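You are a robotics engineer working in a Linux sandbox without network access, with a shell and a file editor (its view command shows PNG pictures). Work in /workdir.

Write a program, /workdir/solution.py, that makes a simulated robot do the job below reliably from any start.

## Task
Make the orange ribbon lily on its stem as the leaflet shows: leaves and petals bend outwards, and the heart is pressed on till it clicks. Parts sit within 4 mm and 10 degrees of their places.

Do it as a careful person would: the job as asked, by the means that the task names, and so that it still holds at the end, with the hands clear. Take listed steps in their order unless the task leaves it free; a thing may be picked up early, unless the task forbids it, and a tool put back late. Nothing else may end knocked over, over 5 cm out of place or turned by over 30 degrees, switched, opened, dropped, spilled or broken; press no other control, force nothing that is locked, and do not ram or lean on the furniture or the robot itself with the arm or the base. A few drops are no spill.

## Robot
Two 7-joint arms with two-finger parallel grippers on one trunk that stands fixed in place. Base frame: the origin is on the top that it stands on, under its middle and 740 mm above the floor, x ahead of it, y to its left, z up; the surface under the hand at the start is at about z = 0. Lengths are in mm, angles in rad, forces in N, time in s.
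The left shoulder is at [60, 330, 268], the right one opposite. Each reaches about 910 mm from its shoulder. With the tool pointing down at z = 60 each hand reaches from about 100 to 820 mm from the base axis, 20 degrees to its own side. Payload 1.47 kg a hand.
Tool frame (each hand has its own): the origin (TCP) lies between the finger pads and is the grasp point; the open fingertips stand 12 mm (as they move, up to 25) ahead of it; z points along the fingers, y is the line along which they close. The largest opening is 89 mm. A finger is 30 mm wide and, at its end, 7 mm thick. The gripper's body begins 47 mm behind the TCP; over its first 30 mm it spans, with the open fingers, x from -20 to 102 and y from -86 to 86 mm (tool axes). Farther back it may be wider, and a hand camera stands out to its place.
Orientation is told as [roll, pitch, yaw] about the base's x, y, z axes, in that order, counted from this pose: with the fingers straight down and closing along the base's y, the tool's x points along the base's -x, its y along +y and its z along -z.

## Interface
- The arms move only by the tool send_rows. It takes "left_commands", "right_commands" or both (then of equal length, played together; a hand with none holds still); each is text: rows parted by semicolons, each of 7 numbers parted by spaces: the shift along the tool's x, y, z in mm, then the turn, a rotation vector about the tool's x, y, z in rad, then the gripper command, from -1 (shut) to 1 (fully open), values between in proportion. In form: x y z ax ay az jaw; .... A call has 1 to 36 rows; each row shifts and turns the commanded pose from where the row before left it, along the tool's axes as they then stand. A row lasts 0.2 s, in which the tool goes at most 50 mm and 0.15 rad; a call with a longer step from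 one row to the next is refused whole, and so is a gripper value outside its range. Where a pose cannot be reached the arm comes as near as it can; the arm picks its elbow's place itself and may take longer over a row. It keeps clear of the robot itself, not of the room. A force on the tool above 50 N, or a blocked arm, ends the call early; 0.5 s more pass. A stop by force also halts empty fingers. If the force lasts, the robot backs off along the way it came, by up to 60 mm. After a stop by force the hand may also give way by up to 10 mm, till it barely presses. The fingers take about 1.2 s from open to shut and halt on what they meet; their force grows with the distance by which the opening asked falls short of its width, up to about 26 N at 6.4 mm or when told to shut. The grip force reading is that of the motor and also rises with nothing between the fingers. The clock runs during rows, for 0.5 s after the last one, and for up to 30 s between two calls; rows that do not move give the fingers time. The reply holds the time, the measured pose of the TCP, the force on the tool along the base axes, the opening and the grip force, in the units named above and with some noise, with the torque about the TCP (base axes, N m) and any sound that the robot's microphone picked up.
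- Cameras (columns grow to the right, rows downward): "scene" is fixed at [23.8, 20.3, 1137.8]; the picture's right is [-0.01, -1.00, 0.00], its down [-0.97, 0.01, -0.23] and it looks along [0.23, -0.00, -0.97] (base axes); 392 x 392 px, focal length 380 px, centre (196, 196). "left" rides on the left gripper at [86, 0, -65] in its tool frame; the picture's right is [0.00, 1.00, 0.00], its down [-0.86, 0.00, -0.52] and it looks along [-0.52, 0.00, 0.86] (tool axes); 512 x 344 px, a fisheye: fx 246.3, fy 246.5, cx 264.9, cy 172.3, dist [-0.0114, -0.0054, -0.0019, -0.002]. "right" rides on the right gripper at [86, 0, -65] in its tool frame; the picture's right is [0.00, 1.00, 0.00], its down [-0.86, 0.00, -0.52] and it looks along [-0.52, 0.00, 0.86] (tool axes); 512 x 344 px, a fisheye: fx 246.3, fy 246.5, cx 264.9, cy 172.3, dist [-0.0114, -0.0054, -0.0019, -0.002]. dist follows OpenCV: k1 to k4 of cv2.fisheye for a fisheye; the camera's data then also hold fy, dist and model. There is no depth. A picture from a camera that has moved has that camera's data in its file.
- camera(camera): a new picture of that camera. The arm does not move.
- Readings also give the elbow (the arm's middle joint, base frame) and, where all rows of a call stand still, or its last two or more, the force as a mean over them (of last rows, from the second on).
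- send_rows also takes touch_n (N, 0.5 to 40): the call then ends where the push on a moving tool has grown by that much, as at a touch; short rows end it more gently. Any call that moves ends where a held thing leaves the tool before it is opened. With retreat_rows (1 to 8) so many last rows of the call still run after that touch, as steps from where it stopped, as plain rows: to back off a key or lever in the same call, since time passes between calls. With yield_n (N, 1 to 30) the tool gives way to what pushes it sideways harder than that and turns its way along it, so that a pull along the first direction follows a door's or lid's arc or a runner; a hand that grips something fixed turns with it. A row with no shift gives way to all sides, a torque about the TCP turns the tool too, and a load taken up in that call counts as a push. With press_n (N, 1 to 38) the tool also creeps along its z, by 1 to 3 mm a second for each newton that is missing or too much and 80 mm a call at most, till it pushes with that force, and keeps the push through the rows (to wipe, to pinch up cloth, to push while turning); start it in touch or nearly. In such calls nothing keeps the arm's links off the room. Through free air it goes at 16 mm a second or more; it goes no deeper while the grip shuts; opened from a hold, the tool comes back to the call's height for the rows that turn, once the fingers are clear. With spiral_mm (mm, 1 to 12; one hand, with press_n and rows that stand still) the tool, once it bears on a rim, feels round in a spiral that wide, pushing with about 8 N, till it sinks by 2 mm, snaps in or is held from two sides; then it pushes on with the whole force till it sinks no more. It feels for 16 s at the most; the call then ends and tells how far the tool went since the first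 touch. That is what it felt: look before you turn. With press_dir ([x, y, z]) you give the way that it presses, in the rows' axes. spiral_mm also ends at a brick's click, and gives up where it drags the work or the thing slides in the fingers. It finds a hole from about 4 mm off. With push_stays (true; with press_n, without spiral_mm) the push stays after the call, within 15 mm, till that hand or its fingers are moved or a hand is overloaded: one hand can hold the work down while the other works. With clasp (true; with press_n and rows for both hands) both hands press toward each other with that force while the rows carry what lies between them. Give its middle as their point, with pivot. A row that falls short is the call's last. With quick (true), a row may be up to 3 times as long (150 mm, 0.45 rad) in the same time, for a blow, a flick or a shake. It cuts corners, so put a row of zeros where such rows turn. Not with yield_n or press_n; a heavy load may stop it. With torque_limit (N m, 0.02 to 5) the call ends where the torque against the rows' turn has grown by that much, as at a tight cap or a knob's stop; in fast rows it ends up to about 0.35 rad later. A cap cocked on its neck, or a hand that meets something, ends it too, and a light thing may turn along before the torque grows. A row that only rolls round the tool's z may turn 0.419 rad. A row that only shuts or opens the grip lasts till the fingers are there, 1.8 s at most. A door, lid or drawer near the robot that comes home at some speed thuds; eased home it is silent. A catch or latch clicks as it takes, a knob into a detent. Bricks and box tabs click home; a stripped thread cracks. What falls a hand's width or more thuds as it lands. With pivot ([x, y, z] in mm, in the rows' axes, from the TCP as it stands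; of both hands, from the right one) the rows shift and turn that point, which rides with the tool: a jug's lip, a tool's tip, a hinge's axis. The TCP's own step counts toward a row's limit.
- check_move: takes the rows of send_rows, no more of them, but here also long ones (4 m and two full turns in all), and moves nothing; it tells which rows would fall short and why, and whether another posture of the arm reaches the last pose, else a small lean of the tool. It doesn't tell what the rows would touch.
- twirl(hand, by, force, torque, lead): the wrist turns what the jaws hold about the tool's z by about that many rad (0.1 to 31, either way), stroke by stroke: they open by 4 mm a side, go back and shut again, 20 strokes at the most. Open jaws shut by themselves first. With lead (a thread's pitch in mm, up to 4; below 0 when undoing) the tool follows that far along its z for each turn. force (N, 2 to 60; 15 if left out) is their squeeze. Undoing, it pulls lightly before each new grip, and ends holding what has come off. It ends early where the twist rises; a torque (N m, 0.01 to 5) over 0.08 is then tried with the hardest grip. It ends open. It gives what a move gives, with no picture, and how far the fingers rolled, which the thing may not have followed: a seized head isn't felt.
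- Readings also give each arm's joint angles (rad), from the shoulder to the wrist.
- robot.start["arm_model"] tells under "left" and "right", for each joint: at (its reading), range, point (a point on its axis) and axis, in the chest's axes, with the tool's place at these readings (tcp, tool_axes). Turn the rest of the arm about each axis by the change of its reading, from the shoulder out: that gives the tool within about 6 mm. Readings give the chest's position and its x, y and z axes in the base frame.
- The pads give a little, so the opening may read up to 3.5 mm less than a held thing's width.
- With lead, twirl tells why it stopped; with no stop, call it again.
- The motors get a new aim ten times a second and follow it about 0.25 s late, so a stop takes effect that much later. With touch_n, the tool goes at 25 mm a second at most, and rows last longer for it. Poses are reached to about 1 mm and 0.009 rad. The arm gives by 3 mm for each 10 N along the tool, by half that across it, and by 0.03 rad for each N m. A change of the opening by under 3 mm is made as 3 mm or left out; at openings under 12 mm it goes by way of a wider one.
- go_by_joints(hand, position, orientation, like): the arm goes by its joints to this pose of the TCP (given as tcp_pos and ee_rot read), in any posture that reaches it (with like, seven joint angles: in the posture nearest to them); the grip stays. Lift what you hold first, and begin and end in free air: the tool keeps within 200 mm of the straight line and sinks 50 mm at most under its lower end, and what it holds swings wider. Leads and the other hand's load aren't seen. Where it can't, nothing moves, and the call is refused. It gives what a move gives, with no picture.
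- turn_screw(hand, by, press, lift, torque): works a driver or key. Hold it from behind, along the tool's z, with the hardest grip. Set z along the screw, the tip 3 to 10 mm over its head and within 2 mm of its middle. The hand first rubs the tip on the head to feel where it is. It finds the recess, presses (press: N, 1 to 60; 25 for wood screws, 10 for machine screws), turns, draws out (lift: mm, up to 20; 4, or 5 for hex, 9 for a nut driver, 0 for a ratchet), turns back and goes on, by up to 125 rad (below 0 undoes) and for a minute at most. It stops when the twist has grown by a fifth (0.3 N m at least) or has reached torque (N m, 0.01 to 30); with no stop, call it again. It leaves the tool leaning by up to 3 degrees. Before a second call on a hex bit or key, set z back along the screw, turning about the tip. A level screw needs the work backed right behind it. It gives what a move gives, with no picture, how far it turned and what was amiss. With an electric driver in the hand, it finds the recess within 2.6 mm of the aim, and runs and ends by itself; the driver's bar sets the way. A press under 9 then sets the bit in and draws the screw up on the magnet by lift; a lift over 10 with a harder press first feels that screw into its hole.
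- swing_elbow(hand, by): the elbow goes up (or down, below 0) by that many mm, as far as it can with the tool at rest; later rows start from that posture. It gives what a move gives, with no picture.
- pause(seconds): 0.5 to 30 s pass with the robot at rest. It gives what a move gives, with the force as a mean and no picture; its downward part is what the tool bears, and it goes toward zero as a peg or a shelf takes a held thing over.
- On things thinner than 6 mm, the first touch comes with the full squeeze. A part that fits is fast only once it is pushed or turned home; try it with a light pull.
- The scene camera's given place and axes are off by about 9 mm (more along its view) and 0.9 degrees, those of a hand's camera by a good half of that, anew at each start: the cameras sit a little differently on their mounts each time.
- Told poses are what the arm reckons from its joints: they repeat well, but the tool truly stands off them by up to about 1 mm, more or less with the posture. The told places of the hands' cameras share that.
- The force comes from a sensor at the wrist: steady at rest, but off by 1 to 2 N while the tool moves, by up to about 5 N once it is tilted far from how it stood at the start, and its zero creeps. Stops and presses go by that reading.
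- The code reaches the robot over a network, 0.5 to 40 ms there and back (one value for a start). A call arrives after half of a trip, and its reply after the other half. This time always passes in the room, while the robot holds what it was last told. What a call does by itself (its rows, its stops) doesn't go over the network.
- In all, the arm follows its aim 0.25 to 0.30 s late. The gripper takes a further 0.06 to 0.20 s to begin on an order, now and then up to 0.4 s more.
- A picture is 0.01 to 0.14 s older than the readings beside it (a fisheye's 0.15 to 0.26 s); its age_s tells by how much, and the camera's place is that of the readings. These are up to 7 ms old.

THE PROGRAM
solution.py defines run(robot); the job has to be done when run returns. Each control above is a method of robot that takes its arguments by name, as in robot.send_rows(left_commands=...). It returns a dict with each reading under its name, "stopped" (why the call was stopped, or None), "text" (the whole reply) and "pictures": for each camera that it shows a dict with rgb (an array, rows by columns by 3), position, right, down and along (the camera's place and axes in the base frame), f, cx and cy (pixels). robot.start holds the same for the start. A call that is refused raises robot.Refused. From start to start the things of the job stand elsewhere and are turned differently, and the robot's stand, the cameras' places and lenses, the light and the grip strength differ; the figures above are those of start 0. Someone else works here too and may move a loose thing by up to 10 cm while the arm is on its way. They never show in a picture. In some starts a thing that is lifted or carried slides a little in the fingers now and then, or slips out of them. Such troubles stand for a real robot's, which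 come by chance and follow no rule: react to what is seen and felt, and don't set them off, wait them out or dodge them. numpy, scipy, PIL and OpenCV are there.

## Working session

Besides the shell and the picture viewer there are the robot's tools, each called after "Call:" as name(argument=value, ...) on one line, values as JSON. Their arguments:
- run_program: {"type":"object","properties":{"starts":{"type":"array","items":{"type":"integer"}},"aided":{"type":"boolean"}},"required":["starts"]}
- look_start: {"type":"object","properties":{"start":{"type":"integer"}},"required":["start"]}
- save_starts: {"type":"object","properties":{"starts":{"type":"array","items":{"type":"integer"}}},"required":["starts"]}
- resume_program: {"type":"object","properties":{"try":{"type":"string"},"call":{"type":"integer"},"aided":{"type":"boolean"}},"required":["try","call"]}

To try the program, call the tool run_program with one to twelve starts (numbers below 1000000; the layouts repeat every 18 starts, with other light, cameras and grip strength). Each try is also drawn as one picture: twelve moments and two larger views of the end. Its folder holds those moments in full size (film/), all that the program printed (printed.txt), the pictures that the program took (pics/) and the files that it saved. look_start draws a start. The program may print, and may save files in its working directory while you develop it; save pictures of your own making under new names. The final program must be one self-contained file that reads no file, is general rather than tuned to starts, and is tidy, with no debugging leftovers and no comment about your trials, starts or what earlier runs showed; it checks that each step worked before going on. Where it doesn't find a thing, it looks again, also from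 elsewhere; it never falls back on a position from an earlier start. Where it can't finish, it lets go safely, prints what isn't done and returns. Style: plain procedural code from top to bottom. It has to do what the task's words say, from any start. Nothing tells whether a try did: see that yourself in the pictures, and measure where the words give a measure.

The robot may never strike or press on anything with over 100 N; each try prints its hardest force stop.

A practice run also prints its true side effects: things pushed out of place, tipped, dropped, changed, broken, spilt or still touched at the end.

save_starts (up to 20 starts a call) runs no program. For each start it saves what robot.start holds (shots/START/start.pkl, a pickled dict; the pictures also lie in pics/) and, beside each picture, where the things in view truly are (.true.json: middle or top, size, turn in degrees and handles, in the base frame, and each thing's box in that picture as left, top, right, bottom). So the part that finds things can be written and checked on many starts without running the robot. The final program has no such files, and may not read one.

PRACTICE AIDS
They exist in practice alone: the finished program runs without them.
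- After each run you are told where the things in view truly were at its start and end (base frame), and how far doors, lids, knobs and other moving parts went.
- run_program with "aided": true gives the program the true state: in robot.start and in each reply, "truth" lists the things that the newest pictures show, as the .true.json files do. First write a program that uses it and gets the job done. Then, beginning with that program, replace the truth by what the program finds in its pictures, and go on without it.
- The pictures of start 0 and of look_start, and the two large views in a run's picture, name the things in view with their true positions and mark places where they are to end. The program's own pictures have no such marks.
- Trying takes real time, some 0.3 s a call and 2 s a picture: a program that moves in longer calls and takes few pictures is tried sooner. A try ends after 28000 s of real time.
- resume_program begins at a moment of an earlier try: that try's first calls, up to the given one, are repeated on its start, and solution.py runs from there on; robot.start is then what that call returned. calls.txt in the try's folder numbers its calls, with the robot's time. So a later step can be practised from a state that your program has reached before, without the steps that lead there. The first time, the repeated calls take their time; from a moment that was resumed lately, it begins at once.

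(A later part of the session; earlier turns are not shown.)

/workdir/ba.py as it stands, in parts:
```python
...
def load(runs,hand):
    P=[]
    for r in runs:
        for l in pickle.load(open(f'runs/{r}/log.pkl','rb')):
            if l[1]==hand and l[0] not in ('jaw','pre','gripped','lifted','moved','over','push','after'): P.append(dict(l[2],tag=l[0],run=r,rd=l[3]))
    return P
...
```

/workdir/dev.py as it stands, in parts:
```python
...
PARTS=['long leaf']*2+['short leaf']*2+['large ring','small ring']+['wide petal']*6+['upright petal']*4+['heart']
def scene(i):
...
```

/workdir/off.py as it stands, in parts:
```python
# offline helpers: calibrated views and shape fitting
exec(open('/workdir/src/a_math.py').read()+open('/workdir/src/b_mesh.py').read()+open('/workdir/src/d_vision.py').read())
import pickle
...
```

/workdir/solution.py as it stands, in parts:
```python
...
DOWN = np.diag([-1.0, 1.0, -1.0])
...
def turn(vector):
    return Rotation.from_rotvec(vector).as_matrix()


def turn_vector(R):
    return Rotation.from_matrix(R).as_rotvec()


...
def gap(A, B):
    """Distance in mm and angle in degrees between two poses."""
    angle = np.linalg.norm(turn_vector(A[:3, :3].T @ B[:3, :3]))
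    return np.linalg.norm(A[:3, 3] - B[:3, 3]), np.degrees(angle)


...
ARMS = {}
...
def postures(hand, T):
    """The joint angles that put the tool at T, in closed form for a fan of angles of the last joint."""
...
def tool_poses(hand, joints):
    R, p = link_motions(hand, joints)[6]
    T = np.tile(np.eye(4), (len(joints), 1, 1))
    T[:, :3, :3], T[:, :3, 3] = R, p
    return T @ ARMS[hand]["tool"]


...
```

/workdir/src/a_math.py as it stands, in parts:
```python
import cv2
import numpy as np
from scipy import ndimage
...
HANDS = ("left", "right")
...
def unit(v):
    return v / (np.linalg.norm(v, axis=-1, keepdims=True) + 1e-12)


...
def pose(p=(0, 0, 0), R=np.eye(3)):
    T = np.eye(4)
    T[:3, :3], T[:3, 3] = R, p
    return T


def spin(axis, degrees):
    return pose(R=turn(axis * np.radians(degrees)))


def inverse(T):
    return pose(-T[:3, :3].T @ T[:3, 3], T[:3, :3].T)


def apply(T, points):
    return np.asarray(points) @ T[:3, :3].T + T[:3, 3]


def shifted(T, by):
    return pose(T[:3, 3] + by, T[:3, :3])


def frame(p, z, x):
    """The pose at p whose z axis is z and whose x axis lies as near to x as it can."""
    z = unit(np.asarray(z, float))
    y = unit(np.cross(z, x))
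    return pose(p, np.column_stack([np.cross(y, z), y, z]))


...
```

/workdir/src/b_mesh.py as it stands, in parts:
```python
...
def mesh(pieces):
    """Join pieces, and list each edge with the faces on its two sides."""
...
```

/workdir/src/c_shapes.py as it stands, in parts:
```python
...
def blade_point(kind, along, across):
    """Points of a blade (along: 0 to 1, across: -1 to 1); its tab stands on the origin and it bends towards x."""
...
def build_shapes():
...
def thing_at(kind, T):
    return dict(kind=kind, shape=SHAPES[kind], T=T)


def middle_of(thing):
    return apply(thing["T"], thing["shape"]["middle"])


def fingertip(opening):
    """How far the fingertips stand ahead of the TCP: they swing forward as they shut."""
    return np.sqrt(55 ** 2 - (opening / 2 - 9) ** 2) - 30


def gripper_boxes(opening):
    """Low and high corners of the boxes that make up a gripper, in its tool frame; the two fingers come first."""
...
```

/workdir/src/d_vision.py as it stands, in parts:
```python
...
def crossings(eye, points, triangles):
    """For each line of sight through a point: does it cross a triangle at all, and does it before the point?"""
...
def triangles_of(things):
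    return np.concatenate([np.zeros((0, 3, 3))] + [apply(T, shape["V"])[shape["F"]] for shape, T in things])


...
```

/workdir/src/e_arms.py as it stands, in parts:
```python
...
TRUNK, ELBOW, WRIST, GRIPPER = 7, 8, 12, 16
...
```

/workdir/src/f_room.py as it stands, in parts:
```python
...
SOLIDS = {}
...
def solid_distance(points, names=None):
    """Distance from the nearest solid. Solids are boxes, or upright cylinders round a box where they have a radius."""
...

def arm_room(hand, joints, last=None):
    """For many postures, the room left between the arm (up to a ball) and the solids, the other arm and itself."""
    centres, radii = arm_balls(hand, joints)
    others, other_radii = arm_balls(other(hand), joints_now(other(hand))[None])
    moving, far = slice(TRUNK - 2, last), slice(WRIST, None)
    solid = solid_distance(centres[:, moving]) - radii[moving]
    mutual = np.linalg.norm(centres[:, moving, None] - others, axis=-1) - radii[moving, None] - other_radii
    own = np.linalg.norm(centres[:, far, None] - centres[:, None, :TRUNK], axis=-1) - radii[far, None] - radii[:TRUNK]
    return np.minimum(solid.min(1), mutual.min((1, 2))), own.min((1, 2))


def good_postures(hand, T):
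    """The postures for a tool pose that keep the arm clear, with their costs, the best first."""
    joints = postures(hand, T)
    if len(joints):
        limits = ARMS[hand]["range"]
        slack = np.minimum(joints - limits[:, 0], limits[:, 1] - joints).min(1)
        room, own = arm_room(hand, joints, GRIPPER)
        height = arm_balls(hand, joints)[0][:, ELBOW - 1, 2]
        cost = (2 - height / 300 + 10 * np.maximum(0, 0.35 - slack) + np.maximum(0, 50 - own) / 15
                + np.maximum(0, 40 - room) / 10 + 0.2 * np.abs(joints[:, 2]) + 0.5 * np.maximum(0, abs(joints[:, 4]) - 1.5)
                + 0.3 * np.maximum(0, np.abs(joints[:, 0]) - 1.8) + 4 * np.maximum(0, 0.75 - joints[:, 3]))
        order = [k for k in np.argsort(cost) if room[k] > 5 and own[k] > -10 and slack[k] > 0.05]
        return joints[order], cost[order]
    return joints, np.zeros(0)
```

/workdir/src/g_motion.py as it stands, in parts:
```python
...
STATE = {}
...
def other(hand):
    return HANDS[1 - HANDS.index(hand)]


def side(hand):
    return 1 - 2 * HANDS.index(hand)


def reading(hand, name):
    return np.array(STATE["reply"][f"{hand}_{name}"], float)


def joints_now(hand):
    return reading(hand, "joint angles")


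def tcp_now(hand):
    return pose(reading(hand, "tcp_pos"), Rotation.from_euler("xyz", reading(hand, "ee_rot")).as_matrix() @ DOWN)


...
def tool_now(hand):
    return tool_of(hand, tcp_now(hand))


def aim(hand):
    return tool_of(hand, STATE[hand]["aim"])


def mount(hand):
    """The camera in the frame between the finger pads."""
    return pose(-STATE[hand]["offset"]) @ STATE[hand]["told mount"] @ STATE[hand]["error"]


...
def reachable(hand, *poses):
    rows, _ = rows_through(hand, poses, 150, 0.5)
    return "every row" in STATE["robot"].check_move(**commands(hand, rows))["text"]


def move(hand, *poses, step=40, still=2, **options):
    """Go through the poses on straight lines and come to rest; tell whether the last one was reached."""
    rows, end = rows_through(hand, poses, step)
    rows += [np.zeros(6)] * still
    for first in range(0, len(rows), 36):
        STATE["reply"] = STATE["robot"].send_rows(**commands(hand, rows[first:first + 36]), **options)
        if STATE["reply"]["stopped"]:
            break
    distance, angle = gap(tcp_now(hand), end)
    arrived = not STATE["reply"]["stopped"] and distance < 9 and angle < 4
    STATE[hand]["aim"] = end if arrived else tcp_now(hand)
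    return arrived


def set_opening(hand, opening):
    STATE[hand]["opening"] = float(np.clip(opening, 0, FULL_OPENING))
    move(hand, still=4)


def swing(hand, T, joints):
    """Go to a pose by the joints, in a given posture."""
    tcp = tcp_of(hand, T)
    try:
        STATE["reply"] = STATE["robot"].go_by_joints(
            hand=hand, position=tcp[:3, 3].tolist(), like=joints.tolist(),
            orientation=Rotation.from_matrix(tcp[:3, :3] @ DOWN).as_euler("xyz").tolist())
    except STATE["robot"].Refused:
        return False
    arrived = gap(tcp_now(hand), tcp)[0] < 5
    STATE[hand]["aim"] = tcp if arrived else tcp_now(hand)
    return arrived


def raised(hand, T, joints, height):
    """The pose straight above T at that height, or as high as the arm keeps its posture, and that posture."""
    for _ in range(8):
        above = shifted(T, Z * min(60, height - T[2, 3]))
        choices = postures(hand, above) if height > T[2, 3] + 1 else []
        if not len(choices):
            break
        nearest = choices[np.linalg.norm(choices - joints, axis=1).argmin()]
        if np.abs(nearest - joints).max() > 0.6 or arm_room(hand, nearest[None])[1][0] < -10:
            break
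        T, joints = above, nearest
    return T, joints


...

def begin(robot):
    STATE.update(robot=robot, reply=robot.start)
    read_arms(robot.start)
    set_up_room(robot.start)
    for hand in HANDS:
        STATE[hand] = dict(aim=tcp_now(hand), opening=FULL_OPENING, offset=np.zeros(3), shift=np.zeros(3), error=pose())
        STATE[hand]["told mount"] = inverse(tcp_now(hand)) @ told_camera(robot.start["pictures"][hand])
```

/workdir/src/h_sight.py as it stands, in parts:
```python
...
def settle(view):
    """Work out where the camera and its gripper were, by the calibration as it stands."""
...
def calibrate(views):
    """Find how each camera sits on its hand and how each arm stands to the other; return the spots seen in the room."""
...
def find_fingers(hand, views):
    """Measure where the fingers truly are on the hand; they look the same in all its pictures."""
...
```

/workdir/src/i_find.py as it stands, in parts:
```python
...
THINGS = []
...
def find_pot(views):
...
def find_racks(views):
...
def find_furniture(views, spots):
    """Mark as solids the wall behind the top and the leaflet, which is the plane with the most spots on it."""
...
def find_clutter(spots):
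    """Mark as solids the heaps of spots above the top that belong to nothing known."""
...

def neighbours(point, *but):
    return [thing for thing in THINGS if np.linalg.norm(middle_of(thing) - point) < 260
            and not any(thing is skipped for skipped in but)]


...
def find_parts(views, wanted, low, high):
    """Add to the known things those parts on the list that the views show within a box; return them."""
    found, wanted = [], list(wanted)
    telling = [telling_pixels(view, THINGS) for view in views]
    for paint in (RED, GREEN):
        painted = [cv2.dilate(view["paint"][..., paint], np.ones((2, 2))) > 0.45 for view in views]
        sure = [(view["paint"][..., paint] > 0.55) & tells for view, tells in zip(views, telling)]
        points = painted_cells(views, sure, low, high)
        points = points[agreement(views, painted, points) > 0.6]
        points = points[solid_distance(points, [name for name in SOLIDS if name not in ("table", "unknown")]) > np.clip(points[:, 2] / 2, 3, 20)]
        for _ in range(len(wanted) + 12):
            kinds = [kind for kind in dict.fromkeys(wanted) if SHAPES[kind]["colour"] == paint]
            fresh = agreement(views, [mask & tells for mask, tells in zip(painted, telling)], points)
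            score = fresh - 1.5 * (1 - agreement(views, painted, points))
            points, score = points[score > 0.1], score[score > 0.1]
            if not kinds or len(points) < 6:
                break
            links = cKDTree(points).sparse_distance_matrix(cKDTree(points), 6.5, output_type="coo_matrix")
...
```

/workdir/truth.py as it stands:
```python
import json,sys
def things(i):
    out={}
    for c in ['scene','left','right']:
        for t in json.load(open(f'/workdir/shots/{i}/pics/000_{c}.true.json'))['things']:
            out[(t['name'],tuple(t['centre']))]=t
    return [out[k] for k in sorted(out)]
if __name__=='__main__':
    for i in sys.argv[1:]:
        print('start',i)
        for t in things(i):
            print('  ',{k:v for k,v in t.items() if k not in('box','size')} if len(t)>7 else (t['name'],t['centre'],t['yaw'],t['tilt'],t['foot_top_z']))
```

```bash
cd /workdir; cat > src/j_plan.py <<'E'


# ---------------------------------------------------------------- grasps, and the room that they need

GRASPS = {}


@functools.lru_cache
def gripper_points(opening):
    """Points all over a gripper: close together on the fingers, wider apart farther back."""
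    points = []
    for k, (low, high) in enumerate(gripper_boxes(opening)):
        counts = np.ceil((high - low) / (7 if k < 4 else 22)).astype(int) + 1
        grid = np.stack(np.meshgrid(*map(np.linspace, low, high, counts)), -1).reshape(-1, 3)
        points.append(grid[np.sum((grid == low) | (grid == high), 1) > (k < 12) - (k < 2)])
    return np.vstack(points)


def gripper_distance(points, opening):
    """How far the nearest of each row of points, given in the tool frame, is from the gripper."""
    x, y, z = np.moveaxis(points.astype(np.float32), -1, 0)
    nearest = np.full(x.shape[:-1], np.inf)
    for low, high in gripper_boxes(opening).astype(np.float32):
        beyond = [np.maximum(np.maximum(a - v, v - b), 0) for v, a, b in zip((x, y, z), low, high)]
        nearest = np.minimum(nearest, (beyond[0] ** 2 + beyond[1] ** 2 + beyond[2] ** 2).min(-1, initial=1e6))
    return np.sqrt(nearest)


def points_of(things, centre):
    """Points on these things round a centre, thinned out with the distance from it."""
    points = np.vstack([np.zeros((0, 3))] + [apply(thing["T"], thing["shape"]["points"])
                                             for thing in things if "points" in thing["shape"]])
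    distance = np.linalg.norm(points - centre, axis=1)
    points, size = points[distance < 300], np.select([distance < 45, distance < 80], [2, 4], 9)[distance < 300]
    return points[np.unique(np.column_stack([np.round(points / size[:, None]), size]), axis=0, return_index=True)[1]]


def clearance(tools, openings, things, least=0.5):
    """For many tool poses, the room between the gripper and the solids or things; it is exact only above least."""
    room = np.zeros(len(tools))
    if not len(tools):
        return room
    centre = tools[:, :3, 3].mean(0)
    span = np.linalg.norm(tools[:, :3, 3] - centre, axis=1).max()
    obstacles = points_of(things, centre)
    solids = [name for name in SOLIDS if name != "flower" and solid_distance(centre, [name]) < span + 320]
    for opening in np.unique(openings):
        chosen = np.flatnonzero(np.broadcast_to(openings, room.shape) == opening)
        for rows in np.array_split(chosen, len(chosen) // 150 + 1):
            points = gripper_points(opening) @ tools[rows, :3, :3].transpose(0, 2, 1) + tools[rows, None, :3, 3]
            room[rows] = points[..., 2].min(1)
            points, rows = points[room[rows] > least], rows[room[rows] > least]
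            room[rows] = solid_distance(points, solids).min(1)
            rows = rows[room[rows] > least]
            local = (obstacles - tools[rows, None, :3, 3]) @ tools[rows, :3, :3]
            room[rows] = np.minimum(room[rows], gripper_distance(local, opening))
    return room


def grasps_across(point, width, turns, cost):
    """Grasps that span a width along y at a point of a part, from all sides, with the part at these turns about z."""
    for angle, lean, (aside, depth) in itertools.product(
            turns, range(0, 360, 10), ((0, 10), (0, 6), (0, 3.5), (8, 7), (-8, 7), (11, 3.5), (-11, 3.5))):
        tool = spin(Z, angle) @ pose(point) @ spin(Y, lean) @ pose((aside, 0, depth - fingertip(width)))
        yield tool, width, width + 7, cost + 1.5 * max(0, 7 - depth) / 3.5 + (abs(aside) / 11) ** 2


def grasps_on_faces(kind):
    """Grasps that pinch one half of a blade by its faces."""
    points = SHAPES[kind]["points"]
    for edge, lean, aside, depth in itertools.product((1, -1), range(-45, 91, 15), (-12, -6, 0, 6, 12), (-3, 0, 3, 7)):
        point = blade_point(kind, 0.45, 0.6 * edge)
        along = unit(blade_point(kind, 0.55, 0.6 * edge) - blade_point(kind, 0.35, 0.6 * edge))
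        outward = unit(blade_point(kind, 0.45, 1.0 * edge) - blade_point(kind, 0.45, 0.2 * edge))
        tool = frame(point, -outward, along) @ spin(Y, -lean) @ pose((aside, 0, depth - fingertip(3)))
        x, y, z = apply(inverse(tool), points).T
        between = (np.abs(x) < 15) & (z < fingertip(3))
        if between.sum() > 22 and np.ptp(y[between]) < 7 and z[between].min() > fingertip(3) - 36:
            middle, width = (y[between].max() + y[between].min()) / 2, np.ptp(y[between])
            yield tool @ pose(middle * Y), width, 2 * np.ceil(width / 2) + 6, 2 + 60 / between.sum()


def build_grasps():
    for kind in (*BLADES, *RINGS, "heart"):
        if kind in BLADES:
            edge = blade_point(kind, 0.43, 1.0)
            grasps = [*grasps_across(edge * (1, 0, 1), 2 * edge[1], [0], 0), *grasps_on_faces(kind)]
            grasps += [(tool @ spin(Z, 180), *rest) for tool, *rest in grasps]
        elif kind in RINGS:
            grasps = list(grasps_across(8.2 * Z, 2 * RINGS[kind][0], range(0, 360, 30), 0))
        else:
            grasps = list(grasps_across(35 * Z, 23.8, (0, 180), 0))
        tool, width, opening, cost = map(np.array, zip(*grasps))
        local = (SHAPES[kind]["points"] - tool[:, None, :3, 3]) @ tool[:, :3, :3]
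        free = np.array([gripper_distance(points, size) > 2 for points, size in zip(local, opening)])
        GRASPS[kind] = dict(tool=tool[free], width=width[free], opening=opening[free], cost=cost[free])


def lifted(poses, by):
    poses = poses.copy()
    poses[..., :3, 3] += by
    return poses


def way_out(tools, distance=45):
    return lifted(tools, -distance * tools[..., :3, 2])


def cramp(room):
    """The cost of having little room."""
    return np.where(room > 0.7, 4 / (np.maximum(room, 0) + 0.5), np.inf)


def lean_cost(tools):
    return 1.5 * (1 + tools[..., 2, 2]) + 4 * np.maximum(0, tools[..., 2, 0])


def pick_costs(part):
    """What each grasp of a part costs where the part is now."""
    grasps, others = GRASPS[part["kind"]], neighbours(middle_of(part), part)
    tools = part["T"] @ grasps["tool"]
    cost = grasps["cost"] + np.where(tools[:, 2, 2] < -0.2, lean_cost(tools), np.inf)
    for poses, share in ((tools, 1), (way_out(tools), 0.2), (lifted(tools, 30 * Z), 0.2)):
        rows = np.flatnonzero(np.isfinite(cost))
        cost[rows] += share * cramp(clearance(poses[rows], grasps["opening"][rows], others))
    return cost


def place_costs(tools, openings, seat, part):
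    """What it costs to bring a part to its seat with each of these tool poses, and to let go there."""
    others = neighbours(seat["T"][:3, 3], part)
    cost = np.where(tools[:, 2, 2] < 0.1, lean_cost(tools), np.inf)
    for poses, share in ((tools, 2), (lifted(tools, seat["depth"] * Z), 1), (way_out(tools), 0.2),
                         (lifted(tools, seat["hover"]), 0.5), (lifted(tools, seat["hover"] + 50 * Z), 0.2)):
        rows = np.flatnonzero(np.isfinite(cost))
        cost[rows] += share * cramp(clearance(poses[rows], openings[rows] - 2, others) - 0.7)
    return cost


def arm_cost(hand, *tools):
    """The cost of the best postures for these tool poses."""
    total = 0
    for T in tools:
        key = hand, np.round(T[:3] * (4, 4, 4, 1 / 15)).tobytes()
        if key not in STATE["arm costs"]:
            STATE["arm costs"][key] = min(good_postures(hand, T, alone=True)[1], default=np.inf)
        total += STATE["arm costs"][key]
        if total == np.inf:
            break
    return total


def plan_move(part, seats, picks):
    """The cheapest way to take a part to one of these seats: its cost, the hand, the grasp and the seat, or None."""
    grasps = GRASPS[part["kind"]]
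    rows = np.argsort(picks)[:min(500, np.isfinite(picks).sum())]
    options = []
    for seat in seats:
        cost = picks[rows] + seat["cost"] + place_costs(seat["T"] @ grasps["tool"][rows], grasps["opening"][rows], seat, part)
        options += [(value, row, seat) for value, row in zip(cost, rows) if value < np.inf]
    best = None
    for cost, row, seat in sorted(options, key=lambda option: option[0])[:400]:
        if best and cost + 1 > best["cost"]:
            break
        for hand in HANDS:
            tool = grasps["tool"][row]
            total = cost + arm_cost(hand, part["T"] @ tool, seat["T"] @ tool)
            if total < (best["cost"] if best else np.inf):
                best = dict(cost=total, hand=hand, seat=seat, **{name: grasps[name][row] for name in ("tool", "width", "opening")})
    return best


def seat_on(base, T, depth, hover, cost=0.0):
    """A place for a part: its pose there, how deep it goes in, and from where it is best looked at before."""
    return dict(base=base, local=T, T=base["T"] @ T, depth=depth, hover=apply(pose(R=(base["T"] @ T)[:3, :3]), hover), cost=cost)


def vacant(seats):
    """Those seats in which no part stands."""
    feet = np.array([thing["T"][:3, 3] for thing in THINGS if thing["kind"] in GRASPS])
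    return [seat for seat in seats if np.linalg.norm(feet - seat["T"][:3, 3], axis=1).min() > 5]


def the(kind):
    return next(thing for thing in THINGS if thing["kind"] == kind)


def flower_seats(kind):
    """The places of the parts of a kind, as the leaflet shows them."""
    pot = the("pot")
    if kind == "long leaf":
        return [seat_on(pot, spin(Z, angle) @ pose((21, 0, 53.7 - TAB)), TAB, (10, 0, 35)) for angle in (0, 180)]
    if kind == "short leaf":
        return [seat_on(pot, spin(Z, angle) @ pose((7.2, 0, 85.45 - TAB)), TAB, (20, 0, 30)) for angle in (90, 270)]
    if kind == "large ring":
        return [seat_on(pot, spin(Z, angle) @ pose(134.8 * Z), 36.6, (0, 0, 48)) for angle in range(0, 360, 60)]
    if kind == "small ring":
        return [seat_on(pot, spin(Z, angle) @ pose(147.8 * Z), 23.6, (0, 0, 35)) for angle in range(45, 360, 90)]
    if kind == "heart":
        return [seat_on(pot, spin(Z, angle) @ pose(164 * Z), 7.4, (0, 0, 60)) for angle in range(0, 360, 15)]
    ring = "large ring" if kind == "wide petal" else "small ring"
    _, count, distance, _ = RINGS[ring]
    return [seat_on(the(ring), spin(Z, 360 / count * k) @ pose((distance, 0, RING_HEIGHT - TAB)), TAB, (10, 0, 35))
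            for k in range(count)]


def rack_seats(kind):
    """The places in the racks where a part can be stood up to be gripped anew."""
    racks = [thing for thing in THINGS if thing["kind"] in RACK_SLOTS]
    if kind in BLADES:
        return [seat_on(rack, pose((x, y, 4)) @ spin(Z, angle), RACK_HEIGHT - 4, (0, 0, 30))
                for rack in racks for x, y in RACK_SLOTS[rack["kind"]] for angle in (0, 180)]
    return [seat_on(rack, pose((*RACK_HOLE, 4)) @ spin(Z, angle), RACK_HEIGHT - 4, (0, 0, 30))
            for rack in racks for angle in range(0, 360, 45) if kind == "heart" and rack["kind"] == "mixed rack"]
E
python - <<'E'
s=open('/workdir/src/a_math.py').read()
s=s.replace('import cv2\n','import functools\nimport itertools\n\nimport cv2\n',1)
open('/workdir/src/a_math.py','w').write(s)
s=open('/workdir/src/f_room.py').read()
s=s.replace('def arm_room(hand, joints, last=None):','def arm_room(hand, joints, last=None, alone=False):')
s=s.replace('return np.minimum(solid.min(1), mutual.min((1, 2))), own','return np.minimum(solid.min(1), mutual[..., :3 if alone else None].min((1, 2))), own')
s=s.replace('solid = solid_distance(centres[:, moving]) - radii[moving]','solid = solid_distance(centres[:, moving], [name for name in SOLIDS if hand not in name]) - radii[moving]')
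s=s.replace('def good_postures(hand, T):','def good_postures(hand, T, alone=False):').replace('arm_room(hand, joints, GRIPPER)','arm_room(hand, joints, GRIPPER, alone)')
open('/workdir/src/f_room.py','w').write(s)
s=open('/workdir/src/g_motion.py').read()
s=s.replace('STATE.update(robot=robot, reply=robot.start)','STATE.update({"robot": robot, "reply": robot.start, "arm costs": {}})')
open('/workdir/src/g_motion.py','w').write(s)
s=open('/workdir/src/i_find.py').read()
s=s.replace('def neighbours(','''def mark_solids():
    """Enter the racks and the room of the flower among the solids."""
    for thing in THINGS:
        if thing["kind"] in RACK_SLOTS:
            half = np.array([*RACK_HALF, RACK_HEIGHT])
            SOLIDS[thing["kind"]] = shifted(thing["T"], -thing["T"][2, 3] * Z), -half, half, 0
        if thing["kind"] == "pot":
            SOLIDS["flower"] = thing["T"], (0, 0, 0), (0, 0, 200), 70


def neighbours(''')
s=s.replace('not in ("table", "unknown")])','not in ("table", "unknown", "flower", *RACK_SLOTS)])')
open('/workdir/src/i_find.py','w').write(s)
E
cat >> dev.py <<'E'
def world(i):
    V=scene(i); THINGS.extend(thing_at(*t) for t in pickle.load(open(f'/workdir/cache/parts{i}.pkl','rb')))
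    for p in THINGS[3:]:
        W=apply(p['T'],p['shape']['V']); 
        if abs(W[:,2].min())<2.5: p['T'][2,3]-=W[:,2].min()-.3
        if p['kind']=='heart': p['T']=frame(p['T'][:3,3],p['T'][:3,2],Z)
    mark_solids(); SOLIDS.pop('unknown')
    if not GRASPS: build_grasps()
    return V
E
cat > t.py <<'E'
from dev import *
ang=lambda T: round(np.degrees(np.arccos(-T[2,2])))
for i in map(int,sys.argv[1:]):
    t=time.time(); V=world(i); out=[]
    if i==0: print({k:len(g['cost']) for k,g in GRASPS.items()},time.time()-t)
    todo=sorted(THINGS[3:],key=lambda p:(PARTS.index(p['kind']),p['T'][2,2]>.99))
    for p in todo:
        picks=pick_costs(p); seats=vacant(flower_seats(p['kind'])); pl=plan_move(p,seats,picks); via=''
        if not pl: via='R'; pl=plan_move(p,vacant(rack_seats(p['kind'])),picks)
        tag=p['kind'][:3]+('^' if p['T'][2,2]>.99 else '')
        if pl: out.append(f"{tag}{via}:{pl['hand'][0]}{'F' if pl['width']<10 else 'E'}{pl['cost']:.0f}/{ang(p['T']@pl['tool'])}/{ang(pl['seat']['T']@pl['tool'])}")
        else: out.append(f"{tag}:NONE({np.isfinite(picks).sum()})@{middle_of(p).round()}")
        p['T']=(pl['seat'] if pl and not via else seats[0])['T']@(spin(Y,2) if p['kind'] in BLADES else pose())
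    print(i,round(time.time()-t),*out,flush=True)
E
export OMP_NUM_THREADS=1 OPENBLAS_NUM_THREADS=1; python t.py 0
```

```text
{'long leaf': 908, 'short leaf': 894, 'wide petal': 1030, 'upright petal': 998, 'large ring': 3024, 'small ring': 3024, 'heart': 504} 6.788410186767578
0 36 lonR:rF8/25/68 lon^:rF6/45/43 sho:lF13/28/68 sho^:rE6/3/0 lar^:rE6/10/10 sma^:lE6/1/0 wid:lE5/6/50 wid:rE3/4/40 wid:lE3/4/40 widR:lF10/45/68 widR:rF14/33/68 wid^:lF7/62/61 upr:lF15/41/83 upr:lF20/46/70 upr^:rF5/34/32 upr^:rF5/33/32 heaR:rE9/40/40
```

```bash
cd /workdir; python - <<'E'
s=open('/workdir/src/g_motion.py').read()
a=s.index('def raised('); b=s.index('def begin(')
s=s[:a]+s[b:]
s=s.replace('error=pose())','error=pose(),\n                           load=None)')
s=s.replace('''    STATE[hand]["aim"] = end if arrived else tcp_now(hand)
    return arrived
''','''    STATE[hand]["aim"] = end if arrived else tcp_now(hand)
    carry(hand)
    return arrived


def carry(hand):
    """Keep the known pose of a held part with the hand."""
    if STATE[hand]["load"]:
        part, grip = STATE[hand]["load"]
        part["T"] = tool_now(hand) @ grip
''').replace('''    STATE[hand]["aim"] = tcp if arrived else tcp_now(hand)
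''','''    STATE[hand]["aim"] = tcp if arrived else tcp_now(hand)
    carry(hand)
''')
open('/workdir/src/g_motion.py','w').write(s)
E
cat > src/k_route.py <<'E'


# ---------------------------------------------------------------- ways through the room

def gripper_of(hand):
    """A gripper as a thing that stands in the way and in the view."""
    opening = round(float(reading(hand, "opening")))
    shape = mesh([box(low, high) for low, high in gripper_boxes(opening)])
    return dict(kind="gripper", shape=dict(shape, points=gripper_points(opening)), T=tool_now(hand))


def in_the_way(hand):
    load = STATE[hand]["load"] or [None]
    return [thing for thing in THINGS if thing is not load[0]] + [gripper_of(other(hand))]


def room_at(hand, tools):
    """For these tool poses, the room round the gripper and its load."""
    things = in_the_way(hand)
    room = np.concatenate([clearance(tools[k:k + 4], round(STATE[hand]["opening"]), things, -99)
                           for k in range(0, len(tools), 4)])
    if STATE[hand]["load"]:
        part, grip = STATE[hand]["load"]
        for k, T in enumerate(tools):
            points = apply(T @ grip, part["shape"]["points"][::3])
            nearest = cKDTree(points_of(things, points.mean(0))).query(points)[0].min()
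            room[k] = min(room[k], nearest, solid_distance(points, [name for name in SOLIDS if name != "flower"]).min())
    return room


def line_posture(hand, start, joints, end):
    """The posture in which a straight move ends, or None if the arm can't make it or would come too near to things."""
    distance, angle = gap(start, end)
    rotation = turn_vector(start[:3, :3].T @ end[:3, :3])
    way = np.array([pose(start[:3, 3] + share * (end - start)[:3, 3], start[:3, :3] @ turn(share * rotation))
                    for share in np.linspace(0, 1, int(distance / 20 + angle / 8) + 3)])
    track = [joints]
    for T in way[1:]:
        choices = postures(hand, T)
        if not len(choices):
            return None
        track.append(choices[np.linalg.norm(choices - track[-1], axis=1).argmin()])
        if np.abs(track[-1] - track[-2]).max() > 0.5:
            return None
    room, own = arm_room(hand, np.array(track), GRIPPER)
    if room.min() < min(10, room[0] - 2) or own.min() < min(-10, own[0] - 2):
        return None
    room = room_at(hand, way)
    return track[-1] if room.min() > min(15, 0.7 * room[0] - 0.5, 0.7 * room[-1] - 0.5) else None


def ways_up(hand, T, joints):
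    """Ways from a pose up into free air, each as its corners and the posture at its top."""
    hands = (T[:3, 3] - tool_now(other(hand))[:3, 3]) * (1, 1, 0)
    aside = unit(hands) * np.clip(290 - np.linalg.norm(hands), 0, 150)
    homeward = unit((ARMS[hand]["point"][1] + 330 * X - T[:3, 3]) * (1, 1, 0))
    for height in (320, 400, 260):
        rise = Z * max(0, height - T[2, 3])
        for steps in ([rise + aside], [aside - 40 * T[:3, 2], rise], [rise / 4, 0.75 * rise + 110 * homeward]):
            corners = [T] + [shifted(T, step) for step in np.cumsum(steps, 0)]
            posture = joints
            for start, end in zip(corners, corners[1:]):
                posture = posture if posture is None else line_posture(hand, start, posture, end)
            if posture is not None:
                yield corners, posture
                break


def clear_swing(hand, stations):
    """Is the way free, with the joints running straight from each of these postures to the next?"""
    for start, end in zip(stations, stations[1:]):
        way = np.linspace(start, end, int(np.abs(end - start).max() / 0.08) + 2)
        room, own = arm_room(hand, way)
        tool = tool_poses(hand, way)[:, :3, 3]
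        astray = np.linalg.norm(tool - np.linspace(tool[0], tool[-1], len(tool)), axis=1).max()
        if room.min() < min(25, room[0] - 2, room[-1] - 2) or own.min() < min(15, own[0] - 2, own[-1] - 2):
            return False
        if astray > 170 or tool[:, 2].min() < min(tool[0, 2], tool[-1, 2]) - 35:
            return False
    return True


def swings_between(hand, start, end):
    """Lists of postures that lead clear from one posture to another: the straight way first, then detours."""
    if clear_swing(hand, [start, end]):
        yield []
    generator = np.random.default_rng(0)
    for attempt in range(60):
        shares = (0.5,) if attempt % 2 == 0 else (0.33, 0.67)
        stations = [start + (end - start) * share for share in shares]
        for station in stations:
            station += generator.normal(0, 0.02 * min(attempt // 2, 20), 7)
        limits = ARMS[hand]["range"]
        stations = [np.clip(station, limits[:, 0] + 0.1, limits[:, 1] - 0.1) for station in stations]
        if clear_swing(hand, [start, *stations, end]):
            yield stations


def travel(hand, T, joints):
    """Go up, over by the joints and down again to a pose, in a given posture."""
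    for down, posture in ways_up(hand, T, joints):
        for up, top in ways_up(hand, aim(hand), joints_now(hand)):
            if next(swings_between(hand, top, posture), None) is None:
                continue
            if not (reachable(hand, *up) and move(hand, *up, still=0)):
                break
            for _, stations in zip(range(3), swings_between(hand, joints_now(hand), posture)):
                start = joints_now(hand)
                way = [(tool_poses(hand, station[None])[0], station) for station in stations] + [(down[-1], posture)]
                if all(swing(hand, *leg) for leg in way):
                    return reachable(hand, *down[::-1]) and move(hand, *down[::-1])
                if np.abs(joints_now(hand) - start).max() > 0.05:
                    break
            break
    return False


def go(hand, T, onward=()):
    """Go to a pose in free air, and tell whether that worked and the onward poses are in reach from there."""
    choices, costs = good_postures(hand, onward[-1] if len(onward) else T)
    if not len(choices):
        return False
    posture = line_posture(hand, aim(hand), joints_now(hand), T)
    if posture is not None and reachable(hand, T, *onward):
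        unlike = np.abs(choices - posture).max(1)
        if np.any((unlike < 0.7) & (costs < costs[0] + 1.5)) and move(hand, T):
            return True
    tried = []
    for joints in choices:
        if len(tried) < 3 and all(np.abs(joints - earlier).max() > 0.6 for earlier in tried):
            tried.append(joints)
            there = postures(hand, T)
            if len(there) and travel(hand, T, there[np.linalg.norm(there - joints, axis=1).argmin()]):
                if not len(onward) or reachable(hand, *onward):
                    return True
    return False


def park(hand):
    resting = pose((230, 520 * side(hand), 400), turn(Z * 0.7 * side(hand)) @ DOWN)
    return gap(aim(hand), resting)[0] < 5 or go(hand, resting)


def look_at(hand, points, distance, elevations, earlier=(), handy=None):
    """Take a picture of these points from a free side, unlike the earlier views; None if the hand gets to none."""
    target = points.mean(0)
    sights = np.array([apply(spin(Z, azimuth) @ spin(Y, -elevation), X)
                       for azimuth in range(0, 360, 15) for elevation in elevations])
    things = in_the_way(hand)
    cover = triangles_of([(thing["shape"], thing["T"]) for thing in things if thing["kind"] not in RACK_SLOTS])
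    cost = np.array([8 * crossings(target + distance * sight, points + 4 * sight, cover)[1].mean() for sight in sights])
    for view in earlier:
        sine = np.linalg.norm(np.cross(sights, unit(view["camera"][:3, 3] - target)), axis=1)
        cost += 8 * np.maximum(0, 0.8 - sine) / len(earlier) ** 0.5
    rolls = np.array([spin(Z, roll) @ inverse(mount(hand)) for roll in range(0, 360, 30)])
    tools = np.concatenate([frame(target + distance * sight, -sight, np.cross(sight, Z)) @ rolls for sight in sights])
    handy = aim(hand) if handy is None else handy
    turning = np.arccos(np.clip((np.einsum("nij,ij->n", tools[:, :3, :3], handy[:3, :3]) - 1) / 2, -1, 1))
    cost = np.repeat(cost, len(rolls)) + 0.7 * turning + 0.5 * lean_cost(tools)
    order = np.argsort(cost)[:400]
    order = order[clearance(tools[order], round(STATE[hand]["opening"]), things, 20) > 20]
    options = []
    for k in order:
        if len(options) > 3 and cost[k] > sorted(options)[1][0] - 0.5:
            break
        posture_costs = good_postures(hand, tools[k])[1]
        if len(posture_costs):
            options.append((cost[k] + posture_costs[0], k))
    for _, k in sorted(options)[:6]:
        if go(hand, tools[k]):
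            return look(hand)
    return None
E
cat > src/l_survey.py <<'E'


# ---------------------------------------------------------------- looking the table over

PARTS = (["long leaf"] * 2 + ["short leaf"] * 2 + ["large ring", "small ring"] + ["wide petal"] * 6
         + ["upright petal"] * 4 + ["heart"])
# Where each hand looks from: x, y towards its own side, its turn, and how steeply the camera looks down.
LOOKOUTS = ((420, 70, 0, 55), (400, 60, 170, 70), (250, 120, -10, 85), (330, 250, -90, 60), (430, 220, 45, 60),
            (400, 330, 0, 75), (400, 360, 175, 75), (330, 430, 90, 70), (370, 600, 0, 80), (330, 600, -90, 65),
            (290, 620, 170, 75), (180, 640, 90, 80))


def survey(height):
    """Pictures of the whole top from both hands."""
    views = []
    for hand in HANDS:
        park(other(hand))
        for x, y, yaw, steepness in LOOKOUTS:
            R = turn(Z * np.radians(yaw * side(hand))) @ turn(Y * np.radians(steepness - 59)) @ DOWN
            if go(hand, pose((x, y * side(hand), height), R)):
                views.append(look(hand))
    return views


def get_bearings():
    """Calibrate the cameras and find the pot, the racks, the furniture and the parts."""
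    views = survey(290)
    spots = calibrate(views)
    for hand in HANDS:
        find_fingers(hand, [view for view in views if view["hand"] == hand])
    THINGS.extend([find_pot(views), *find_racks(views)])
    level = np.mean([thing["T"][2, 3] for thing in THINGS]) * Z
    for hand in HANDS:
        STATE[hand]["shift"] = STATE[hand]["shift"] - level
    for thing in THINGS:
        thing["T"] = shifted(thing["T"], -level)
    for view in views:
        settle(view)
    find_furniture(views, spots - level)
    mark_solids()
    for part in find_parts(views, PARTS, (0, -850, 0), (800, 850, 70)):
        part["T"] = grounded(part)[0]
    find_clutter(spots - level)
    del SOLIDS["unknown"]
E
cat >> src/i_find.py <<'E'


def in_slot(part):
    """Does the part stand in a rack?"""
    return part["T"][2, 2] > 0.97 and part["T"][2, 3] < 8 and solid_distance(part["T"][:3, 3], racks_known()) < -1


def racks_known():
    return [name for name in SOLIDS if name in RACK_SLOTS]


def grounded(part):
    """A part's pose set down on what it rests on, and by how much it was seen too high."""
    T = part["T"]
    if part["kind"] == "heart":
        T = frame(T[:3, 3], T[:3, 2], Z if T[2, 2] < 0.9 else X)
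    points = apply(T, part["shape"]["V"])
    over_rack = solid_distance(points * (1, 1, 0), racks_known()) < -2
    above = T[2, 3] - 4 if in_slot(part) else np.min(points[:, 2] - RACK_HEIGHT * over_rack) - 0.3 * (part["kind"] in BLADES)
    above = above if abs(above) < 3 else 0.0
    return shifted(T, -above * Z), above
E
cat > xdev.py <<'E'


# dev overlay
import pickle,sys,time,os
DEBUG=False
np.set_printoptions(precision=2,suppress=True,linewidth=170)
LOG=[]
class Counted:
    def __init__(s,r): s.r=r; s.n=0; s.start=r.start; s.Refused=r.Refused
    def __getattr__(s,k):
        f=getattr(s.r,k)
        def g(**a):
            s.n+=1; out=f(**a)
            if out.get('stopped'): print('STOPPED',s.n,k,out['stopped'][:100])
            return out
        return g
_look=look
def slim(v): return {k:(x.astype(np.uint8) if k=='rgb' else x) for k,x in v.items() if k not in('paint','open')}
def look(hand):
    v=_look(hand); v['n']=STATE['robot'].n; LOG.append(slim(v)); return v
def snapshot():
    return pickle.dumps(({k:v for k,v in STATE.items() if k not in('robot','reply','arm costs')},{k:v for k,v in STATE['reply'].items() if k!='pictures'},THINGS,SOLIDS,ARMS,STATE['robot'].n))
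def checkpoint(name):
    open(f'cp_{name}.pkl','wb').write(snapshot()); print('checkpoint',name,STATE['robot'].n)
def restore(robot,path):
    st,reply,th,so,ar,n=pickle.load(open(path,'rb')); build_shapes(); build_grasps()
    STATE.update(st); STATE.update({'robot':robot,'reply':reply,'arm costs':{}}); robot.n=n; THINGS[:]=th; SOLIDS.update(so); ARMS.update(ar)
def dump(): pickle.dump(LOG,open('views.pkl','wb'))
E
cat > x6.py <<'E'

def run(robot):
    robot=Counted(robot); t=time.time()
    begin(robot); build_shapes(); build_grasps(); get_bearings(); print(len(THINGS),time.time()-t,STATE['reply']['time_s'],os.getcwd(),os.path.exists('/workdir/dev.py'))
    park('right'); checkpoint('found')
    h='left'; T=pose((330,250,250),turn(np.array([.2,.3,.5]))@DOWN); print(go(h,T))
    def st(): return tcp_now(h)
    for d in ([.3,0,0],[.3,0,0],[0,.4,0],[0,.4,.3],[-.2,-.2,-.2],[.15,.15,0]):
        a=st(); ok=swing(h,shifted(aim(h),np.array(d)),joints_now(h)); move(h); print('swing',d,ok,(st()-a)[:3,3],(st()-STATE[h]['aim'])[:3,3])
    for d in ([1,0,0],[0,1,0],[0,0,-1],[0,0,-1],[-1,0,0],[0,-1,0],[0,0,-3],[0,0,-1],[0,0,-1]):
        a=st(); move(h,shifted(aim(h),np.array(d))); print('shift',d,(st()-a)[:3,3],np.degrees(turn_vector(st()[:3,:3]@a[:3,:3].T)))
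    for d in ([.5,0,0],[0,.5,0],[0,0,.5],[-.5,0,0],[0,-.5,0],[1,0,0],[-1,-1,0],[0,1,0]):
        a=st(); A=aim(h); move(h,pose(A[:3,3],turn(np.radians(d))@A[:3,:3])); print('turn',d,(st()-a)[:3,3],np.degrees(turn_vector(st()[:3,:3]@a[:3,:3].T)))
E
cat > mk.sh <<'E'
cd /workdir; cat src/*.py xdev.py $1 > solution.py; python -m pyflakes solution.py 2>/dev/null | head
E
sh mk.sh x6.py; python -c "import solution"
```

```text
(no output)
```

Call:
run_program(starts=[0])

```text
start 0: the program ran to its end; ended at 201 s after 147 calls; force stops 0; side effects: none; picture: runs/010_start0/film.png
truly, at the start (base frame, mm): flower pot middle [292.0, 78.0, 86.0], turned -78.0 degrees; long satin leaf middle [501.0, -248.0, 2.0], turned -56.0 degrees; long satin leaf middle [377.0, -171.0, 41.0], turned 0.0 degrees; short satin leaf middle [367.0, -229.0, 25.0], turned 0.0 degrees; short satin leaf middle [300.0, -429.0, 3.0], turned 147.0 degrees; large petal ring middle [186.0, 359.0, 21.0], turned 92.0 degrees; wide satin petal middle [357.0, 496.0, 1.0], turned -154.0 degrees; wide satin petal middle [288.0, 312.0, 29.0], turned 9.0 degrees; wide satin petal middle [415.0, 270.0, 9.0], turned -157.0 degrees; wide satin petal middle [178.0, 200.0, 6.0], turned -54.0 degrees; wide satin petal middle [288.0, 188.0, 3.0], turned 157.0 degrees; wide satin petal middle [140.0, 474.0, 1.0], turned -160.0 degrees; small petal ring middle [127.0, 0.0, 7.0], turned 14.0 degrees; upright satin petal middle [82.0, -98.0, 2.0], turned -52.0 degrees; upright satin petal middle [273.0, -171.0, 38.0], turned 0.0 degrees; upright satin petal middle [273.0, -229.0, 38.0], turned 0.0 degrees
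truly, at the end (base frame, mm): flower pot middle [292.0, 78.0, 86.0], turned -78.0 degrees; long satin leaf middle [501.0, -248.0, 2.0], turned -56.0 degrees; long satin leaf middle [377.0, -171.0, 41.0], turned 0.0 degrees; short satin leaf middle [367.0, -229.0, 25.0], turned 0.0 degrees; short satin leaf middle [300.0, -429.0, 3.0], turned 147.0 degrees; large petal ring middle [186.0, 359.0, 21.0], turned 92.0 degrees; wide satin petal middle [357.0, 496.0, 1.0], turned -154.0 degrees; wide satin petal middle [288.0, 312.0, 29.0], turned 9.0 degrees; wide satin petal middle [415.0, 270.0, 9.0], turned -157.0 degrees; wide satin petal middle [178.0, 200.0, 6.0], turned -54.0 degrees; wide satin petal middle [288.0, 188.0, 3.0], turned 157.0 degrees; wide satin petal middle [140.0, 474.0, 1.0], turned -160.0 degrees; small petal ring middle [127.0, 0.0, 7.0], turned 14.0 degrees; upright satin petal middle [82.0, -98.0, 2.0], turned -52.0 degrees; upright satin petal middle [273.0, -171.0, 38.0], turned 0.0 degrees; upright satin petal middle [273.0, -229.0, 38.0], turned 0.0 degrees
20 103.18337988853455 136.2 /workdir/runs/010_start0 True
checkpoint found 116
True
swing [0.3, 0, 0] True [0.9 0.2 0.2] [-0.14  0.1  -0.4 ]
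swing [0.3, 0, 0] True [0. 0. 0.] [-0.44  0.1  -0.4 ]
swing [0, 0.4, 0] True [0. 0. 0.] [-0.44 -0.3  -0.4 ]
swing [0, 0.4, 0.3] True [0.1 1.  0.7] [-0.34  0.3  -0.  ]
swing [-0.2, -0.2, -0.2] True [0.  0.  0.1] [-0.14  0.5   0.3 ]
swing [0.15, 0.15, 0] True [0. 0. 0.] [-0.29  0.35  0.3 ]
shift [1, 0, 0] [0.9 0.  0.1] [0. 0. 0.]
shift [0, 1, 0] [ 0.   1.1 -0.3] [0. 0. 0.]
shift [0, 0, -1] [ 0.  -0.4 -1. ] [0. 0. 0.]
shift [0, 0, -1] [ 0.   0.1 -1.2] [0. 0. 0.]
shift [-1, 0, 0] [-0.9 -0.1  0.1] [0. 0. 0.]
shift [0, -1, 0] [ 0.  -1.  -0.1] [0. 0. 0.]
shift [0, 0, -3] [ 0.2  0.  -3.5] [0. 0. 0.]
shift [0, 0, -1] [0.  0.  0.1] [0. 0. 0.]
shift [0, 0, -1] [ 0.2  0.  -1.1] [0. 0. 0.]
turn [0.5, 0, 0] [ 0.1 -0.2  0. ] [ 0.58  0.01 -0.01]
turn [0, 0.5, 0] [ 0.1  0.  -0.1] [-0.01  0.46 -0.05]
turn [0, 0, 0.5] [-0.1 -0.1  0. ] [-0.05 -0.03  0.7 ]
turn [-0.5, 0, 0] [ 0.   0.1 -0.1] [-0.48  0.04 -0.02]
turn [0, -0.5, 0] [-0.1  0.   0. ] [-0.03 -0.49  0.07]
turn [1, 0, 0] [ 0.1 -0.3  0. ] [ 1.06 -0.02  0.02]
turn [-1, -1, 0] [-0.3  0.3  0. ] [-1.   -0.94  0.02]
turn [0, 1, 0] [ 0.3 -0.1  0. ] [-0.06  0.97 -0.05]
```

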